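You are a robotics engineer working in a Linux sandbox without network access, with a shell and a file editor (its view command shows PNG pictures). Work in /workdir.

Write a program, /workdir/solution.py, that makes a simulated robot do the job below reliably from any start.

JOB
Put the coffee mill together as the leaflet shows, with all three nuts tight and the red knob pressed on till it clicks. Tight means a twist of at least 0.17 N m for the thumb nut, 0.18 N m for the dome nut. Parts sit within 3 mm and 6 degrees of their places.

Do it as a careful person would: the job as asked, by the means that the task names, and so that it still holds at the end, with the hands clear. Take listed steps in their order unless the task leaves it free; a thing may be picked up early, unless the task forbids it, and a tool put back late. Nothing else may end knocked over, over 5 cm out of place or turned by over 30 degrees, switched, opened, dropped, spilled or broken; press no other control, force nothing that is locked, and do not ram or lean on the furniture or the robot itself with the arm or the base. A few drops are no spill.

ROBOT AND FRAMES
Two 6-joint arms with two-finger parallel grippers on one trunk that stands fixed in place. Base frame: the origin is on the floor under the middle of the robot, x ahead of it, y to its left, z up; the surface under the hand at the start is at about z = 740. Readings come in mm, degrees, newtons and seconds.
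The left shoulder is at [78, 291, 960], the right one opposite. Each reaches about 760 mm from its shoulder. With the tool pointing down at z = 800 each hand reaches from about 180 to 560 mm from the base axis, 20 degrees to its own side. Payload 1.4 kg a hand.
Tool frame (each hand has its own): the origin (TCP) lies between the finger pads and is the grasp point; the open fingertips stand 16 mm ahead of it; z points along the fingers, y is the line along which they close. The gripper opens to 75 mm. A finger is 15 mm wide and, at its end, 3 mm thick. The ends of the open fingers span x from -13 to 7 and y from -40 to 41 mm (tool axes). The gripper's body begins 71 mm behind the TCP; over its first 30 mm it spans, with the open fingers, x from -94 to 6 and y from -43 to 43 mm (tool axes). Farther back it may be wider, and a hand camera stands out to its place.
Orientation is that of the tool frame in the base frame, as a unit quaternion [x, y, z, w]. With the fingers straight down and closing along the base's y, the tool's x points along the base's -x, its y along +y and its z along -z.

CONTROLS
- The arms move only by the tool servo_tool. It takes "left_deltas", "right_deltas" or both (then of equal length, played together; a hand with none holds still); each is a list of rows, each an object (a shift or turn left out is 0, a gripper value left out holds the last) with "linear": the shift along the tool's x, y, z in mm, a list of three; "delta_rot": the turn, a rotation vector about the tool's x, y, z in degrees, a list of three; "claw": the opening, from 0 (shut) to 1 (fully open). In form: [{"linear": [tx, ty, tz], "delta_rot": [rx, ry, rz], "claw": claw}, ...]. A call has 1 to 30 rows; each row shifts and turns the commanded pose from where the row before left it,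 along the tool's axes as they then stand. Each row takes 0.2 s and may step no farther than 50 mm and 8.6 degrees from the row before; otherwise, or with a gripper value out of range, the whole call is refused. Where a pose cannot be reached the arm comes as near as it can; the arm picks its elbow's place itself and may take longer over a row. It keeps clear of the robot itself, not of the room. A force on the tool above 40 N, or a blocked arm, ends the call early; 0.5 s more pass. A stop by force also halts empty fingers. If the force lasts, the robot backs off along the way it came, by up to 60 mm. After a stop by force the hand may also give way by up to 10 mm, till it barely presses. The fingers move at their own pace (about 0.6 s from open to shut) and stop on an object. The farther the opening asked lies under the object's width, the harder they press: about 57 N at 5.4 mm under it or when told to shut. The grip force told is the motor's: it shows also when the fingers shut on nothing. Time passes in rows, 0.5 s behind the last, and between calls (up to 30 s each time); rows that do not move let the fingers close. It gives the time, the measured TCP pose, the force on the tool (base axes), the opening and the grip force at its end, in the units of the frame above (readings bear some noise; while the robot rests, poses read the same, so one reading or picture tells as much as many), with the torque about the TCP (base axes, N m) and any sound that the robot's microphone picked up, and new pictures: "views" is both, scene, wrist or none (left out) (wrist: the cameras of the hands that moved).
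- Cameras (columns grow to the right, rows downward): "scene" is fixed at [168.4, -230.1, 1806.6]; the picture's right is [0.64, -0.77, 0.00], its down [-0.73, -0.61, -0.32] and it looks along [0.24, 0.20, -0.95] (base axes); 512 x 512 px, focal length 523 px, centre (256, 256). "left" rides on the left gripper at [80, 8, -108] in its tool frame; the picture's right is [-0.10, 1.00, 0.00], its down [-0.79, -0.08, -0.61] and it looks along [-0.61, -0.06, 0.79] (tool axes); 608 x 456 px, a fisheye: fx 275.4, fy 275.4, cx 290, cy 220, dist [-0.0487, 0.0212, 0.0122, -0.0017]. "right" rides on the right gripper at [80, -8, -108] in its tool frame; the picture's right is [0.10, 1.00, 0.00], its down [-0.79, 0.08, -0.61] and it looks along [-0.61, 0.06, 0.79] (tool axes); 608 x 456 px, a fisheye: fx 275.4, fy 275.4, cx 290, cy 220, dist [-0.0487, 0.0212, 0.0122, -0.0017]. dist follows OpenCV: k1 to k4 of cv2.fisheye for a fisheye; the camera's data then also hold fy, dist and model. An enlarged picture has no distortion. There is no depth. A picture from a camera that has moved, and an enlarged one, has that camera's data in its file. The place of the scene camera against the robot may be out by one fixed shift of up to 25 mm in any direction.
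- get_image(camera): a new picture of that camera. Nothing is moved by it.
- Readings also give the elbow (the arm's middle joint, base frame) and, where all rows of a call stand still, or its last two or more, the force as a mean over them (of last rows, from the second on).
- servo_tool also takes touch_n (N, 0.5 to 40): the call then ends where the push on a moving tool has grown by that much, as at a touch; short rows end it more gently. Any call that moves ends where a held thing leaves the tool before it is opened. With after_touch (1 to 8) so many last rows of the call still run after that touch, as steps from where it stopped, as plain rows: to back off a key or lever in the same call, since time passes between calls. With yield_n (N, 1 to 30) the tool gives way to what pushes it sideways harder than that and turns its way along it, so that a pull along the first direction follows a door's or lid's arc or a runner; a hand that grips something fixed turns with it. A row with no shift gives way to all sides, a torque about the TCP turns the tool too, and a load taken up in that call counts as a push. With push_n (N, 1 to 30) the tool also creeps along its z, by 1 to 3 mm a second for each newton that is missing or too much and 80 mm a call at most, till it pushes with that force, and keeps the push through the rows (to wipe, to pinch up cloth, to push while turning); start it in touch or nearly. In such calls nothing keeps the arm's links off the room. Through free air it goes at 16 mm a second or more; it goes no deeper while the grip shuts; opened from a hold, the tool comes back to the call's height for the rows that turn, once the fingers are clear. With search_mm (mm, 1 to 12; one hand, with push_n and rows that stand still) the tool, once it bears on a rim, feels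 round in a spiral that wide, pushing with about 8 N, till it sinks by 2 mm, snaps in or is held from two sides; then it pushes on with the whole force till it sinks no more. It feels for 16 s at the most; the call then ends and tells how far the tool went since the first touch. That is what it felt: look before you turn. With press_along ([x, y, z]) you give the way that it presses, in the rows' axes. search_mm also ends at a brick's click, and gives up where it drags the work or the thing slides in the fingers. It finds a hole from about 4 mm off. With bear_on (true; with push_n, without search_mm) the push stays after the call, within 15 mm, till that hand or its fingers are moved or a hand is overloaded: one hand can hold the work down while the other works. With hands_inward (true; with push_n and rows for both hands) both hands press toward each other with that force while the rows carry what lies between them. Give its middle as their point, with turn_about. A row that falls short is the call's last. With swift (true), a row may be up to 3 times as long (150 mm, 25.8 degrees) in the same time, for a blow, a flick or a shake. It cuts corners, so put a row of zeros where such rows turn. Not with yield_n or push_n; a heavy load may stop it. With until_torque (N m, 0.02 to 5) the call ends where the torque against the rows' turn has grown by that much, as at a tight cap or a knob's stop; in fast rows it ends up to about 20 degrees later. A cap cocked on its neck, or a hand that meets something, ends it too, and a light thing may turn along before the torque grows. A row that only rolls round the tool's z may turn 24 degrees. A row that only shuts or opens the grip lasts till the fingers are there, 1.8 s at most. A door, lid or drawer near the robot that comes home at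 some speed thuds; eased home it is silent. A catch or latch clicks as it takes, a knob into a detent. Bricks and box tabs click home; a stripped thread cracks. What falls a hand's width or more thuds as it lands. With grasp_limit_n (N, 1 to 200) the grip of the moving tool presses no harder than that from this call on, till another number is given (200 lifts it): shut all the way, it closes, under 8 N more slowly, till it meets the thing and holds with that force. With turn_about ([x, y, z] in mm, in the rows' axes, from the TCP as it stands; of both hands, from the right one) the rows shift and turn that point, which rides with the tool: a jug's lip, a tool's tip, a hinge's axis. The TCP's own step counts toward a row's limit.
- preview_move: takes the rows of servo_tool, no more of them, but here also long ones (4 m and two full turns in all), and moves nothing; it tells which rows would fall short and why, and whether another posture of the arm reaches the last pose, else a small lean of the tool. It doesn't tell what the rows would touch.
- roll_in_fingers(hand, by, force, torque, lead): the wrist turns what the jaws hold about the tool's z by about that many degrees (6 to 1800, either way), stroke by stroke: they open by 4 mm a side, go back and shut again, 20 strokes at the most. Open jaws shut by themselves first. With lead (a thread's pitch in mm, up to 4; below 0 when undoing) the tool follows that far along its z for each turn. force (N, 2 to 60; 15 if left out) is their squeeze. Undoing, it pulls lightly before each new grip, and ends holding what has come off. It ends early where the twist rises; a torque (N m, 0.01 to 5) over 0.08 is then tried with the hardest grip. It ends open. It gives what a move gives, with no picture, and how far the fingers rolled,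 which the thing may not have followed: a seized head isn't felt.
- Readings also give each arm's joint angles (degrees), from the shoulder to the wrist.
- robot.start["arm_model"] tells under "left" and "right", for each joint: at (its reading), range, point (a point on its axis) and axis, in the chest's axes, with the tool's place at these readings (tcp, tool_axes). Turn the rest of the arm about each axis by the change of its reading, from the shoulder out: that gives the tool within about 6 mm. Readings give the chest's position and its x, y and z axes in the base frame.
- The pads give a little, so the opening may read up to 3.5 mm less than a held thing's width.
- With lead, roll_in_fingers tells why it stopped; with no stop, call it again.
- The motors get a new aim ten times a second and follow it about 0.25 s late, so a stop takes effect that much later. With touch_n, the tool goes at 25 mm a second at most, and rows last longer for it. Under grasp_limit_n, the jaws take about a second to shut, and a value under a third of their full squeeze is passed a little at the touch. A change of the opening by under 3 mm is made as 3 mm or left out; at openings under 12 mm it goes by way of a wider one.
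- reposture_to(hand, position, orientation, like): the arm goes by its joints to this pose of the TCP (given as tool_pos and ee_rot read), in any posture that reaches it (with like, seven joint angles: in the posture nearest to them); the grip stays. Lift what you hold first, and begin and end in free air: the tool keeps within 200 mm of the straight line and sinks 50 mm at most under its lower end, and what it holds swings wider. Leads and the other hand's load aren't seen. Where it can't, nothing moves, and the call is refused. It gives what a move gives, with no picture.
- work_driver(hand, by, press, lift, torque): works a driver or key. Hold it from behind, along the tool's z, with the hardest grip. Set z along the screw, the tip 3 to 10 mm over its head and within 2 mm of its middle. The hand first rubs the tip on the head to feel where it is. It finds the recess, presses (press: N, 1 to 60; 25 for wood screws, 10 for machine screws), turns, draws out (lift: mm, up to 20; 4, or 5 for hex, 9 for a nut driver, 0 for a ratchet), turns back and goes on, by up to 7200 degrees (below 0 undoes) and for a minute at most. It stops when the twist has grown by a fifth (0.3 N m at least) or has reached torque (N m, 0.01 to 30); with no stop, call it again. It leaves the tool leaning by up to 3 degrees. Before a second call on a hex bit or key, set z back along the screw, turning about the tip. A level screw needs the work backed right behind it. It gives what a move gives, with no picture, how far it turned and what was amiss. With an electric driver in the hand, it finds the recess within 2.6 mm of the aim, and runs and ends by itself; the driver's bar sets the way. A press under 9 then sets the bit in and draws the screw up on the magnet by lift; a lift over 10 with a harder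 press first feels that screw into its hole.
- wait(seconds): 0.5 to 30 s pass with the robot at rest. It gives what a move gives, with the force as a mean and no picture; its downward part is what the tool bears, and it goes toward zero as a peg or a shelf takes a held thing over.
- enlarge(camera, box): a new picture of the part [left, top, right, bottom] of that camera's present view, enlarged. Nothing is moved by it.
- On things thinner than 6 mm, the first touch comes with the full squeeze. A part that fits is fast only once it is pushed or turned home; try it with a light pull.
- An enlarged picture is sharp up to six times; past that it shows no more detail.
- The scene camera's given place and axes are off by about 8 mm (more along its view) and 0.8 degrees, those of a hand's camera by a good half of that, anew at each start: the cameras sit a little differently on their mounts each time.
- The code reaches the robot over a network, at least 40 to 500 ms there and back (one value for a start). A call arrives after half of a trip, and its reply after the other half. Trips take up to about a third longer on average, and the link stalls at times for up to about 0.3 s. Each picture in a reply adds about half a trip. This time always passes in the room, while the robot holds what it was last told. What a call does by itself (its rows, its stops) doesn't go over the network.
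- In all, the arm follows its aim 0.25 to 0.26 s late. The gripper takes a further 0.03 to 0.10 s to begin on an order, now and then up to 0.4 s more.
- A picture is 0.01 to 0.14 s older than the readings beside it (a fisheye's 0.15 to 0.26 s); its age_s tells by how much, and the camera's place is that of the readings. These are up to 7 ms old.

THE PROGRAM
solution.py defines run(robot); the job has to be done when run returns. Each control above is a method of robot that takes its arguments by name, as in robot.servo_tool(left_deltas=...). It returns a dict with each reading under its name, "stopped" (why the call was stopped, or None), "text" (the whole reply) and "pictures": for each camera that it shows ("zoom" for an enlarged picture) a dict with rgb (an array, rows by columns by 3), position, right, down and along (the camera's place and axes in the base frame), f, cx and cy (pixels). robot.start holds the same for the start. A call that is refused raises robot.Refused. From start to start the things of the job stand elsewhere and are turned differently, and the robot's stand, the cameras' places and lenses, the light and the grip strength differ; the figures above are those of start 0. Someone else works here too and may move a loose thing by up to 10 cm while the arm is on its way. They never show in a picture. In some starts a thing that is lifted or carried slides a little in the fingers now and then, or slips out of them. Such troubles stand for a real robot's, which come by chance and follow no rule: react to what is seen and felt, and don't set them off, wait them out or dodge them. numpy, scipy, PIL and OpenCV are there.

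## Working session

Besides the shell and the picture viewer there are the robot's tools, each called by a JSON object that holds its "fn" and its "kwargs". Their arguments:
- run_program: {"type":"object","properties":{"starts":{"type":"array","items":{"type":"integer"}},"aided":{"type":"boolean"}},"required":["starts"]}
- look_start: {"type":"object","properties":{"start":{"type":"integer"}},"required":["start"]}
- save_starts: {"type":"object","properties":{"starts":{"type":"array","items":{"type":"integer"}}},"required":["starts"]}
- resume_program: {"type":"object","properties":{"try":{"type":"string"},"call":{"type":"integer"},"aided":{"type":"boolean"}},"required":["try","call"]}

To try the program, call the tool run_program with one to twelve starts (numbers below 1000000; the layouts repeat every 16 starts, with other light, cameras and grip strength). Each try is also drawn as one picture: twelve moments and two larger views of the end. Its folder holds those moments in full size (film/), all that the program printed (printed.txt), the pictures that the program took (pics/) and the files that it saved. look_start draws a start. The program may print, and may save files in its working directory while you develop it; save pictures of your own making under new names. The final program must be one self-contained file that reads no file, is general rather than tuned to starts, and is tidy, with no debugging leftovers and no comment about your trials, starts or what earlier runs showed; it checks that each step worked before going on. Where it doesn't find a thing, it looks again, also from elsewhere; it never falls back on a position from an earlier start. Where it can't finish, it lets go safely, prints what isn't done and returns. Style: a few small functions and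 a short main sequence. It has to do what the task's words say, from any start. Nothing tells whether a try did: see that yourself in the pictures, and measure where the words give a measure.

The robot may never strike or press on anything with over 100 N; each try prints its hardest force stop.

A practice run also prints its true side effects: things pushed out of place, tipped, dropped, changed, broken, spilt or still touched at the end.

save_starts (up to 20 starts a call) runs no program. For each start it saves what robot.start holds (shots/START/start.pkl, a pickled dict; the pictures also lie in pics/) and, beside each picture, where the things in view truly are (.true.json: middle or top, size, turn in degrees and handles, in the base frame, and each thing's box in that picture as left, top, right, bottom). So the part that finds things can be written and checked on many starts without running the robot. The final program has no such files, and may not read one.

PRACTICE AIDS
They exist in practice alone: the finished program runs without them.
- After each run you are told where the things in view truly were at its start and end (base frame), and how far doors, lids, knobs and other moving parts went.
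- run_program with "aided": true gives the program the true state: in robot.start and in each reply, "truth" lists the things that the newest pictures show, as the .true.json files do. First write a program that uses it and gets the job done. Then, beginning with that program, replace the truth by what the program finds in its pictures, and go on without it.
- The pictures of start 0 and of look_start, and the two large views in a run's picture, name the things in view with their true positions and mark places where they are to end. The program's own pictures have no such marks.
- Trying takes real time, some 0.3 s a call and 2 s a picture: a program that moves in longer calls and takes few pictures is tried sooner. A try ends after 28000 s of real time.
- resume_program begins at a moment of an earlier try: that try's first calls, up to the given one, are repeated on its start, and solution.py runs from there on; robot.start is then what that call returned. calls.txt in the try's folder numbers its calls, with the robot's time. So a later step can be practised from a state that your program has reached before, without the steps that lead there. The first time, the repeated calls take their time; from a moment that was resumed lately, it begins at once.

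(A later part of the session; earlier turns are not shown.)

```bash
cd /workdir/src; cat l_case.py m_crank.py z_main.py
```

```text
# ---------------------------------------------------------------- the case and its drawer

DRAWER_HOME, PULL = shift(0, -62, 12), np.array([0, -26.7, 24.5])
BUILT_UP = Shape().turned((42, TOP), (42, 205)).block((-73, 73), (-73, 73), (60, 124)).block((-48, 48), (-92, 0), (12, 57))
BUILT_UP.block((0, 98), (-16, 16), (166, 204))


def awkwardness(case):
    """How hard it is for upright hands to turn the three nuts when the case stands so; at 9 they can't."""
    reach = min(norm(case[:2, 3] - shoulder(side)[:2]) for side in SIDES)
    strokes = [max(stroke(side, case, stud) for side in SIDES) for stud in STUDS]
    if not 260 < reach < 375 or min(strokes) < 50:
        return 9
    return sum(100 / stroke for stroke in strokes) - 1.6 + max(0, reach - 355) / 40 + abs(case[1, 3]) / 400


def pushes(bench):
    """The ways of setting the shut fingers against the drawer's pull."""
    for yaw, tilt, lean_out in product(range(0, 360, 30), (0, 16, 32, 48), (12, 24)):
        hand = about((0, 0, 21), (lean_out, 0, 0)) @ pinching((0, 0, 21), yaw, tilt)
        skin = apply(hand, gripper(0).skin)
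        for arm in bench.arms:
            yield Grip(arm, shift(y=PULL[1] - skin[skin[:, 2] < 33, 1].max()) @ hand, -SPARE)


def drawer_fits(bench, case):
    """Tells whether the hands can slide the drawer in when the case stands so."""
    trial, drawer = Bench(bench.arms, case), Thing("drawer", case @ DRAWER_HOME)
    trial.things += [thing for thing in bench.things if thing.kind not in SHAPES]
    out = case[:3, :3] @ (0, -1, 0)
    return (min(thing.gap(drawer.skin() + 125 * out) for thing in trial.things[1:]) > 12
            and any(grip.ease(trial, frame(out * DRAWER_LEFT_OUT) @ drawer.pose, 80 * out + (0, 0, 30), ()) > 0.6
                    for grip in grips(trial, drawer, drawer.pose, (0, 16, 32)) if grip.pose[1, 3] < 10)
            and any(push.ease(trial, drawer.pose, 65 * out + (0, 0, 20), ()) > 0.5 for push in pushes(trial)))


def can_take(bench, part):
    return any(grip.ease(bench, part.pose, hover(part), [part]) > EASY for grip in grips(bench, part, part.pose))


def hemmed_in(bench, case):
    """The parts that can be taken now, but not when the mill is built up there."""
    bare, built = Bench(bench.arms, case), Bench(bench.arms, case)
    bare.things += [thing for thing in bench.things[2:] if thing.carrier is None]
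    built.things = bare.things + [Thing("mill", case, BUILT_UP)]
    return [part for part in bench.loose()
            if not can_take(bare if part.kind in KIT[:2] else built, part) and can_take(bench, part)]


def zone(start, goal, lane):
    """The corners of the ground that the case needs on its way, and the drawer before it."""
    corners = [apply(between(start, goal, share), list(product((-70, 70), (-70, 70), [0]))) for share in np.linspace(0, 1, 13)]
    return corners + [apply(goal, list(product((-44, 44), (-200, -70), [0])))] * lane


def stand_for(bench, lane):
    """The best pose for the case, with a lane for the drawer or handy for the nuts, and what is in the way."""
    now, options = on_mat(*bench.case.pose[:2, 3], heading(bench.case.pose[:3, 0])), []
    for dx, dy, by in product(range(-300, 141, 20), range(-160, 161, 20), range(-180, 180, 12)):
        case = shift(dx, dy) @ now @ turn(z=by)
        effort = (np.hypot(dx, dy) / 250 + abs(by) / 150 + (by / 130) ** 2 + 1) * any((dx, dy, by))
        later = min(awkwardness(case), 1.8 + norm(case[:2, 3] - (300, 0)) / 250 if lane else 9)
        if bench.trunk.pose[0, 3] + 265 < case[0, 3] < 600 and later < 9:
            options.append((effort + later, case, any((dx, dy, by))))
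    things = [thing for thing in bench.things if thing.carrier is None and thing not in (bench.case, bench.trunk)]
    costs = [{"spindle": 2.5, "drawer": 1.5}.get(thing.kind, 1) if thing.kind in KIT and can_take(bench, thing) else 99
             for thing in things]
    marks = np.array([footprint([thing.skin()], 16) for thing in things] + [~bench.inside(-5)])
    marks[:, footprint([bench.case.skin()], 3)] = False
    lane_marks = marks & np.array([thing.kind != "drawer" for thing in things] + [True])[:, None, None]
    least, plan = 50, None
    for effort, case, moves in sorted(options, key=lambda option: option[0]):
        if effort < least:
            blocking = marks[:, footprint(zone(now, case, False))].any(1) | lane_marks[:, footprint(zone(case, case, lane))].any(1)
            cost = effort + np.dot(costs + [99], blocking)
            if cost < least and (not lane or drawer_fits(bench, case)):
                least, plan = cost, (case if moves else None, [thing for thing, blocks in zip(things, blocking) if blocks])
    if plan is None:
        raise Failed("there is no good place for the case")
    return plan


def skim(bench, goal):
    """Carries the case toward a pose, just over the mat, as far as one grip serves."""
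    case = bench.case
    pairs = rated(bench, case, case.pose, grips(bench, case, case.pose, TILTS[:6]))
    for share in (1, 0.7, 0.5, 0.3):
        stop = between(level(case.pose), goal, share)
        halfway = between(level(case.pose), goal, share / 2)
        plan = choose(bench, case, [pair for pair in pairs if pair[1].ease(bench, halfway, hover(case), [case]) > 0], [stop], hover(case))
        if plan:
            break
    else:
        raise Failed("no grip serves for the case")
    grip, arm = plan[0], plan[0].arm
    log("skim", arm.side, share, slant(grip.pose), grip.pose[:3, 3], stop[:2, 3], heading(stop[:3, 0]))
    take(bench, case, grip)
    start = level(case.pose)
    steps = int(norm(untwist(inv(start) @ stop) / (10, 10, 10, 4, 4, 4))) + 1
    arm.move(above(start @ inv(case.local), 14))
    arm.follow([arm.solve(above(between(start, stop, k / steps) @ inv(case.local), 14)) for k in range(1, steps + 1)])
    log("skimmed", untwist(inv(stop) @ case.pose))
    arm.move(above(stop @ inv(case.local), 5))
    arm.load = NO_LOAD
    arm.move(above(stop @ inv(case.local), 2))
    log("lowered", untwist(inv(stop) @ case.pose))
    let_go(arm, case, hover(case))
    see_mill(bench, arm.look(case.middle(), 140))


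def find_case(bench):
    """Looks for the case where it was, and then all round there."""
    case = bench.case
    view, now = bench.watch(case.middle(), 170, [case, *bench.carried(case)]), on_mat(*case.pose[:2, 3], heading(case.pose[:3, 0]))
    case.put(now)
    pose, found, _ = see_case(view, now, bench.solids([case]))
    if found < 0.6:
        view = view.arm.look()
        guesses = [shift(x, y) @ now @ turn(z=yaw) for x, y, yaw in product((-70, 0, 70), (-70, 0, 70), range(-40, 41, 8))]
        case.put(seek(view, CASE, guesses, 45, within(15, 3), tries=8, slack=3)[0])
        view = bench.watch(case.middle(), 170, [case, *bench.carried(case)])
        pose, found, _ = see_case(view, case.pose, bench.solids([case]))
    log("case", case, view, pose, found, [])
    case.put(now if found < 0.5 else pose)
    if found < 0.5:
        raise Failed("the case was not found")


def stand_case(bench, lane):
    """Clears the ground that is needed and moves the case, till it stands well."""
    for _ in range(5):
        goal, blocking = stand_for(bench, lane)
        stand = bench.case.pose if goal is None else goal
        blocking += [part for part in hemmed_in(bench, stand) if part not in blocking]
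        log("stand", stand[:2, 3], heading(stand[:3, 0]), goal is None, [thing.kind for thing in blocking])
        later = stand if awkwardness(stand) < 1.8 else on_mat(300, 0, heading(stand[:3, 0]))
        bench.reserved = footprint(zone(level(bench.case.pose), stand, lane) + zone(stand, later, False), 20)
        for part in sorted(blocking, key=lambda part: -norm(part.middle() - bench.case.middle())):
            carry(bench, part, shifting(bench, part))
        if goal is None:
            return
        skim(bench, goal)
    raise Failed("the case does not come to stand well")


def push_home(bench, drawer):
    """Pushes the drawer in by its pull, with the shut fingers."""
    home = bench.case.pose @ DRAWER_HOME
    _, ahead, higher = apply(inv(home) @ drawer.pose, PULL) - PULL
    out = 9 - ahead
    push = max(pushes(bench), key=lambda push: push.ease(bench, home, -out * home[:3, 1], [drawer])
               * (1.2 if norm(push.arm.pose[:3, 3] - home[:3, 3]) < 200 else 1))
    arm = push.arm

    def hand(out, up=0):
        return bench.case.pose @ DRAWER_HOME @ shift(0, -out, up) @ push.pose

    log("push", arm.side, slant(push.pose), heading(push.pose[:3, 1]) - 90)
    arm.jaws(0)
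    bench.travel(arm, hand(out, 25))
    see_mill(bench, arm.look(bench.case.middle(), 140))
    arm.move(hand(out, 0.7 * higher), 1.5)
    arm.follow(arm.straight(hand(-8), step=6))
    log("pushed", untwist(inv(hand(0)) @ arm.pose), arm.reply[arm.side + "_contact_force"])
    arm.move(hand(12))
    drawer.put(bench.case.pose @ DRAWER_HOME, bench.case)
    bench.travel(arm, raised(arm, arm.joints, 100))


def shut_drawer(bench, drawer):
    """Looks at the drawer in the case, and pushes it till it is home."""
    drawer.seat.local = DRAWER_HOME
    for tolerance in (1.5, 2, 2.5, 2.5, 2.8):
        drawer.seat.watch(70, 0.5)
        if drawer.seat.miss()[2] < tolerance:
            return
        push_home(bench, drawer)
    raise Failed("the drawer does not go home")


def insert_drawer(bench, drawer):
    if drawer.carrier is None or drawer.seat.miss()[2] > 90:
        stand_case(bench, True)
        bench.reserved[:] = False
        fitting = Fitting(bench, drawer, [0], (0, -62))
        fitting.enter(fitting.seat.entries[0], 16)
        fitting.look()
        fitting.slide(DRAWER_LEFT_OUT)
        let_go(fitting.arm, drawer, (0, 0, 30), bench.case)
    shut_drawer(bench, drawer)
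# ---------------------------------------------------------------- the crank, its nut and its knob

SWEEP = Shape().turned((32, 190), (112, 258), (130, 298), (130, 420), outline=False)
PLAY = 0.7  # by how many degrees the crank trails the fingers that lead it


def see_square(bench, spindle):
    """Finds how the spindle's square end is turned."""
    view = bench.watch(apply(spindle.pose, (0, 0, 80)), 45, bench.carried(bench.case))
    see_mill(bench, view)
    see_spindle(bench, view)
    others = bench.solids([spindle]) + spindle.solids()
    pose, found = best(fit([view], SQUARE, spindle.pose @ turn(z=yaw), within(0.3, (0.1, 0.1, 1)), 0.3, others)
                       for yaw in range(0, 90, 3))
    log("square", Thing("square", spindle.pose, SQUARE), view, pose, found, others)
    spindle.put(spindle.pose @ turn(z=heading((inv(spindle.pose) @ pose)[:3, 0])), bench.case)


def mount_crank(bench, crank):
    """Sets the crank on the spindle's tip, and tries it a little turned either way till it takes the square."""
    if seated(crank):
        return
    if crank.carrier is None:
        see_square(bench, bench.named("spindle")[0])
    fitting = Fitting(bench, crank, range(0, 360, 90), usable=lambda grip: grip.width > 20 and slant(grip.pose) < 35)
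    fitting.enter(fitting.seat.entries[0])
    first = fitting.seat.local
    for yaw in (0, 5, -5, 10, -10, 15, -15, 22, -22):
        fitting.arm.move(fitting.hand(13))
        fitting.seat.local = first @ turn(z=yaw)
        fitting.arm.move(fitting.hand(13), 1.5)
        if fitting.lower(-2, 2.5, (0.8,)):
            break
    else:
        raise Failed("the crank does not take the square")
    fitting.leave()
    if not seated(crank):
        raise Failed("the crank is not on its seat")


def crank_at(bench, angle):
    """The crank's pose when it points so far from the case's x."""
    crank = bench.named("crank")[0]
    return bench.case.pose @ turn(z=angle - heading(crank.local[:3, 0])) @ crank.local


def watch_crank(bench):
    """Looks where the crank points, from the case's x."""
    crank = bench.named("crank")[0]
    view = bench.watch(apply(crank.pose, (20, 0, -20)), 120, bench.carried(bench.case))
    see_mill(bench, view)
    if not see_crank(bench, view, 180):
        raise Failed("the crank is not to be seen")
    return heading(crank.local[:3, 0])


def forks(bench, arms, yaws, tilts):
    """The ways of putting two fingers round the crank's end, or round the knob on it."""
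    height, width = (27, 27) if bench.carried(bench.named("crank")[0]) else (1, 20)
    hands = [pinching((82, 0, height + (tilt / 24) ** 2), yaw, tilt) @ shift(z=(tilt / 20) ** 2 * np.cos(np.radians(2 * yaw)))
             for yaw, tilt in product(yaws, tilts)]
    return [Grip(arm, hand, width) for arm, hand in product(arms, hands)]


def fork(bench, grip):
    """Puts two fingers round the crank's end, with a little play."""
    arm, crank = grip.arm, bench.named("crank")[0]
    arm.jaws(grip.opening + 8)
    bench.travel(arm, above(crank.pose @ grip.pose, 40))
    arm.resync()
    view = arm.look(apply(crank.pose, (40, 0, -20)), 120)
    see_mill(bench, view)
    see_crank(bench, view)
    arm.move(above(crank.pose @ grip.pose, 40), 3)
    arm.move(crank.pose @ grip.pose, 1.5)
    arm.jaws(grip.width + 2)
    log("forked", slant(arm.pose), arm.joints)


def unfork(arm):
    arm.busy = False
    arm.resync()
    arm.jaws(arm.width + SPARE + 6)
    arm.move(above(arm.pose, 40))


def lead_round(grip, poses):
    """Leads the crank through these poses; that it rattles between the fingers does no harm."""
    for k in range(1, len(poses), 6):
        with suppress(Slipped):
            grip.arm.follow([grip.arm.solve(pose @ grip.pose) for pose in poses[k:k + 6]])
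    with suppress(Slipped):
        grip.arm.settle(poses[-1] @ grip.pose, 0.8)


def turn_crank(bench, wanted, tolerance):
    """Leads the crank round till it points the wanted way."""
    crank = bench.named("crank")[0]
    turning = [crank, *bench.carried(crank)]
    for _ in range(6):
        angle = watch_crank(bench)
        by = wrap(wanted - angle)
        log("crank", angle, by)
        if abs(by) < tolerance:
            return
        options = [(share * min(grip.ease(bench, crank_at(bench, angle + by * part), hover(crank), turning)
                                for part in (0, share / 2, share)) ** 0.3, share, grip)
                   for share in (1, 0.6, 0.3) for grip in forks(bench, bench.arms, (0, 30, -30, 180, 150, 210), (0, 20, 40))]
        worth, share, grip = max(options, key=lambda option: option[0])
        if worth == 0:
            raise Failed("no hand gets to the crank")
        fork(bench, grip)
        end = angle + by * share + PLAY * np.sign(by)
        lead_round(grip, [crank_at(bench, step) for step in np.linspace(angle, end, int(abs(end - angle) / 5) + 2)])
        crank.put(crank_at(bench, end), bench.case)
        unfork(grip.arm)
    raise Failed("the crank does not point the right way")


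def steadying(bench, arm):
    """Where the crank should point for this hand to hold it, clear of the one that turns the nut, and the grip."""
    crank, now, options = bench.named("crank")[0], watch_crank(bench), []
    sweep = Thing("sweep", bench.case.pose, SWEEP)
    for by, grip in product(range(-180, 180, 12), forks(bench, [arm], (180, 165, 150, 195), (60, 70, 80))):
        pose = crank_at(bench, now + by)
        ease = grip.ease(bench, pose, hover(crank), [crank]) / (1 - slant(grip.pose) / 100)
        if ease > 0:
            room = min(sweep.gap(apply(above(pose @ grip.pose, up), gripper(grip.opening).skin)) for up in (0, 20))
            options.append((ease + min(room, 10) / 30 - abs(by) / 1000 - 0.2 * (by != 0), now + by, grip))
    if not options:
        raise Failed("no hand gets to the crank")
    log("steadying", max(options, key=lambda option: option[0])[:2], now)
    return max(options, key=lambda option: option[0])[1:]


def screw_dome_nut(bench, nut):
    """One hand holds the crank while the other turns the nut."""
    arm = min(bench.arms, key=lambda arm: norm(bench.case.pose[:2, 3] - shoulder(arm.side)[:2]))
    angle, grip = steadying(bench, bench.other(arm))
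    if abs(wrap(angle - heading(bench.named("crank")[0].local[:3, 0]))) > 5:
        turn_crank(bench, angle, 5)
    screwing = Screwing(bench, nut, arm, (0, 0))
    arm.busy = True
    fork(bench, grip)
    arm.busy, grip.arm.busy = False, True
    screwing.finish()
    bench.park(arm)
    unfork(grip.arm)


def press_knob(bench, knob):
    """Presses on the knob with the fingertips, harder and harder, till it clicks."""
    tips = [Grip(arm, pinching((0, 0, 35.5), yaw, tilt), 7 - SPARE) for arm, yaw, tilt in product(bench.arms, ROUND, (0, 10, 20))]
    pairs = rated(bench, knob, knob.pose, tips)
    if not pairs:
        raise Failed("no hand gets to the knob")
    arm, on_top = pairs[0][1].arm, pairs[0][1].pose
    approach(bench, knob, pairs[0][1])
    try:
        for force in range(6, 31 if bench.mishaps else 27, 4):
            if not arm.clicks:
                arm.load = ((0, 0, 16), -force)
                arm.move(knob.seat.pose() @ on_top)
                log("press", force, untwist(inv(knob.seat.pose()) @ arm.pose @ inv(on_top)), arm.reply[arm.side + "_contact_force"], arm.clicks)
    finally:
        arm.load = NO_LOAD
    arm.move(above(arm.pose, 30))


def mount_knob(bench, knob):
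    if not knob.mounted():
        turn_crank(bench, 0, 3)
        fitting = Fitting(bench, knob, ROUND, (82, 0), lambda grip: slant(grip.pose) < 30)
        for arm in bench.arms:
            arm.clicks = 0
        fitting.enter(fitting.seat.entries[0])
        fitting.slide(3)
        fitting.leave()
    if not any(arm.clicks for arm in bench.arms):
        press_knob(bench, knob)
    knob.seat.watch(8)
    if not (any(arm.clicks for arm in bench.arms) and seated(knob)):
        raise Failed("the knob did not click home")
# ---------------------------------------------------------------- the job

def withdraw(bench, arm):
    """Takes a hand back from its work, with the part that it still holds."""
    arm.busy = False
    arm.resync()
    for thing in bench.carried(arm):
        if thing is bench.case or arm.width < 3:
            thing.put(thing.pose)
            thing.astray, arm.load = True, NO_LOAD
    if not bench.carried(arm):
        arm.jaws(min(OPEN, arm.width + SPARE))
    if arm.haven is not None:
        haven, arm.haven = arm.haven, None
        arm.shunned.append(arm.bound_for)
        arm.move(haven)


def free_hands(bench):
    for arm in bench.arms:
        withdraw(bench, arm)
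    for part in [part for arm in bench.arms for part in bench.carried(arm)]:
        carry(bench, part, shifting(bench, part))


def on_mill(part, enough):
    """Looks from two sides whether a part that was on its way to its seat has come to rest there."""
    for aside in (0, 40) if part.seat else ():
        with suppress(Lost):
            part.seat.watch(part.seat.clear, enough, aside)
            part.astray = False
            return True
    return False


def recover(bench):
    """After a mishap: frees the hands, and finds the case and whatever has gone astray."""
    free_hands(bench)
    find_case(bench)
    gone = [part for part in bench.things if part.astray and part.kind in KIT and not part.fitted and not on_mill(part, 0.6)]
    for part in gone:
        bench.things.remove(part)
        bench.last_seen = part.middle()
    if missing(bench) - {"block"}:
        survey(bench, bench.last_seen)
    bench.things += [part for part in gone if part.kind in missing(bench) and on_mill(part, 0.42)]


def next_part(bench, kind):
    """The part of a kind that is to be fitted next: one that is on the mill already, or else the nearest."""
    parts = [part for part in bench.named(kind) if not part.fitted]
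    if not parts:
        raise Failed(f"the {kind} was not found")
    return min(parts, key=lambda part: part.pose[0, 3] * (part.carrier is None))


def persist(bench, work):
    """Does a piece of work, putting things in order and trying again after a mishap."""
    for bench.mishaps in range(7):
        try:
            if bench.mishaps:
                recover(bench)
            return work()
        except (Failed, ValueError) as mishap:
            print(f"Held up: {mishap}.")
            log("mishap", mishap)
    raise Failed("it went wrong too often")


def assemble(bench, kind, step):
    part = next_part(bench, kind)
    step(bench, part)
    part.fitted = True


def mount_spindle(bench, spindle):
    if spindle.carrier is None:
        stand_case(bench, False)
        shut_drawer(bench, bench.named("drawer")[0])
    mount(bench, spindle)


def mount_bush(bench, bush):
    bench.named("hopper")[0].seat.watch(3)
    mount(bench, bush)


def last_touches(bench):
    turn_crank(bench, 0, 1.2)
    shut_drawer(bench, bench.named("drawer")[0])


STEPS = (
    ("drawer", insert_drawer),
    ("spindle", mount_spindle),
    ("ring burr", lambda bench, ring: mount(bench, ring, (0, 180))),
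    ("hopper", lambda bench, hopper: mount(bench, hopper, (45, 225))),
    ("thumb nut", screw_thumb_nut),
    ("thumb nut", screw_thumb_nut),
    ("bush", mount_bush),
    ("lid", mount),
    ("collar", mount),
    ("crank", mount_crank),
    ("dome nut", screw_dome_nut),
    ("knob", mount_knob),
)


def leave_off(bench):
    """Sets down whatever is still held, and takes the hands clear."""
    for work in [lambda: free_hands(bench)] + [lambda arm=arm: bench.park(arm) for arm in bench.arms]:
        for _ in range(3):
            with suppress(Failed, ValueError):
                work()
                break


def run(robot):
    arms, bench = [Arm(robot, side) for side in SIDES], None
    to_do = [kind for kind, _ in STEPS] + ["last check"]
    try:
        bench = Bench(arms, calibrate(arms))
        persist(bench, lambda: survey(bench))
        for kind, step in STEPS:
            persist(bench, lambda: assemble(bench, kind, step))
            log("done", kind, bench)
            to_do.pop(0)
        persist(bench, lambda: last_touches(bench))
        print("The mill is together.")
    except Failed as mishap:
        print(f"Stopped, as {mishap}. Not done: {', '.join(to_do)}.")
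    if bench:
        leave_off(bench)
```

```bash
cd /workdir/dev; cat mock0.txt | tail -n +4; echo; cat mock1.txt | tail -n +3; ls /workdir/runs | tail -15; head -30 /workdir/runs/038_start42/calls.txt; ls /workdir/runs/038_start42
```

```text
10 STAND[444  62]-122[] skim/l16x1 STAND[444  61]-122=[] drawe/l8 push/l12^-180 STAND[384 161]-146['hopper'] carry:hopper/l0>0@[460 298] skim/l0x1 STAND[384 160]-146=[] spind/l0 ring /l32 hoppe/l8 thumb/l0 <110> carry:thumb nut/r48>48@[330 295] route2!0.22 thumb/l0 route2!0.19 <85> bush/l8 lid/l0 colla/l0 crank/l0 hold0.46 crank108 fork6^-4 carry:dome nut/r16>16@[263  75] dome /l0 route13!0.00 fork86^-4 <235> crank-18 fork6^5 carry:knob/r0>0@[253  87] carry:knob/l24>54@[258  80] knob/l0 | sim 1012 cpu 126
036_start35
036_start46
037_start46
038_start32
038_start33
038_start34
038_start37
038_start39
038_start40
038_start41
038_start42
038_start43
038_start44
038_start45
038_start47
1 3.9 s servo_tool
2 8.6 s servo_tool
3 10.3 s servo_tool
4 10.6 s get_image
5 13.7 s servo_tool
6 14.1 s get_image
7 17.3 s servo_tool
8 17.7 s get_image
9 22.1 s servo_tool
10 24.8 s servo_tool
11 25.2 s get_image
12 28.2 s servo_tool
13 28.6 s get_image
14 31.9 s servo_tool
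15 32.2 s get_image
16 36.6 s servo_tool
17 45.3 s servo_tool
18 45.7 s enlarge
19 50.4 s servo_tool
20 50.7 s enlarge
21 56.1 s servo_tool
22 56.5 s enlarge
23 61.5 s servo_tool
24 61.9 s enlarge
25 67.1 s servo_tool
26 67.5 s enlarge
27 72.8 s servo_tool
28 73.1 s enlarge
29 78.2 s servo_tool
30 78.6 s enlarge
0.pkl
1.pkl
10.pkl
11.pkl
12.pkl
2.pkl
3.pkl
4.pkl
5.pkl
6.pkl
7.pkl
8.pkl
9.pkl
calls.txt
film
film.png
joints.txt
log.txt
pics
printed.txt
solution.py
v
```

```bash
cd /workdir/dev; cat ed.py; cat nuts.py; python - <<'E'
import re,glob
for f in sorted(glob.glob('/workdir/src/*.py')):
    for i,l in enumerate(open(f)):
        if len(l.rstrip())>120 and not l.strip().startswith('log('): print(f[-14:],i+1,len(l.rstrip()))
E
```

```text
def edit(p,*pairs):
    p='/workdir/src/'+p; s=open(p).read()
    for a,b in pairs:
        assert s.count(a)==1,(p,a,s.count(a))
        s=s.replace(a,b)
    open(p,'w').write(s)
import sys,re,glob
for run in sorted(glob.glob(f'/workdir/runs/{sys.argv[1]}_start*')):
    print(run.split('/')[-1]); cur=[]
    for l in open(run+'/log.txt'):
        m=re.match(r'\[(\d+)\] (stroke|firm) (\S+) (\S+)',l)
        if m: cur.append(('' if m[2]=='firm' else 's')+f'{float(m[3])*100:.0f}')
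        elif 'slipped off' in l: cur.append('SLIP')
        elif re.match(r'\[\d+\] nut ',l):
            h=re.findall(r'\[([^\]]*)\]',l)[-1].split()[2]; cur.append(f'(h{float(h):.1f})')
        elif '!!' in l and cur: cur.append('!!')
        elif l.startswith('== done') and cur:
            k=[i for i,c in enumerate(cur) if re.fullmatch(r'-?\d+',c)]
            print('  ',l.split()[2],' '.join(cur[max(0,(k[0] if k else len(cur))-5):])[-260:]); cur=[]
rc/b_vision.py 201 122
src/c_parts.py 21 132
src/c_parts.py 23 122
src/c_parts.py 54 125
src/c_parts.py 66 128
src/c_parts.py 78 123
src/c_parts.py 81 130
src/c_parts.py 87 121
src/c_parts.py 95 123
r/src/d_arm.py 36 121
calibration.py 30 125
src/f_world.py 72 128
src/f_world.py 129 123
src/f_world.py 146 134
src/f_world.py 170 126
c/h_finding.py 84 121
c/h_finding.py 181 129
c/h_finding.py 183 128
c/h_finding.py 205 130
/i_handling.py 51 122
/i_handling.py 81 127
/i_handling.py 230 135
/i_handling.py 331 125
c/j_fitting.py 25 123
c/j_fitting.py 104 122
c/j_fitting.py 116 127
/src/l_case.py 4 123
/src/l_case.py 52 127
/src/l_case.py 74 131
/src/l_case.py 77 123
/src/l_case.py 90 138
/src/l_case.py 114 131
/src/l_case.py 119 123
src/m_crank.py 60 126
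src/m_crank.py 108 125
src/m_crank.py 153 130
/src/z_main.py 40 125
```

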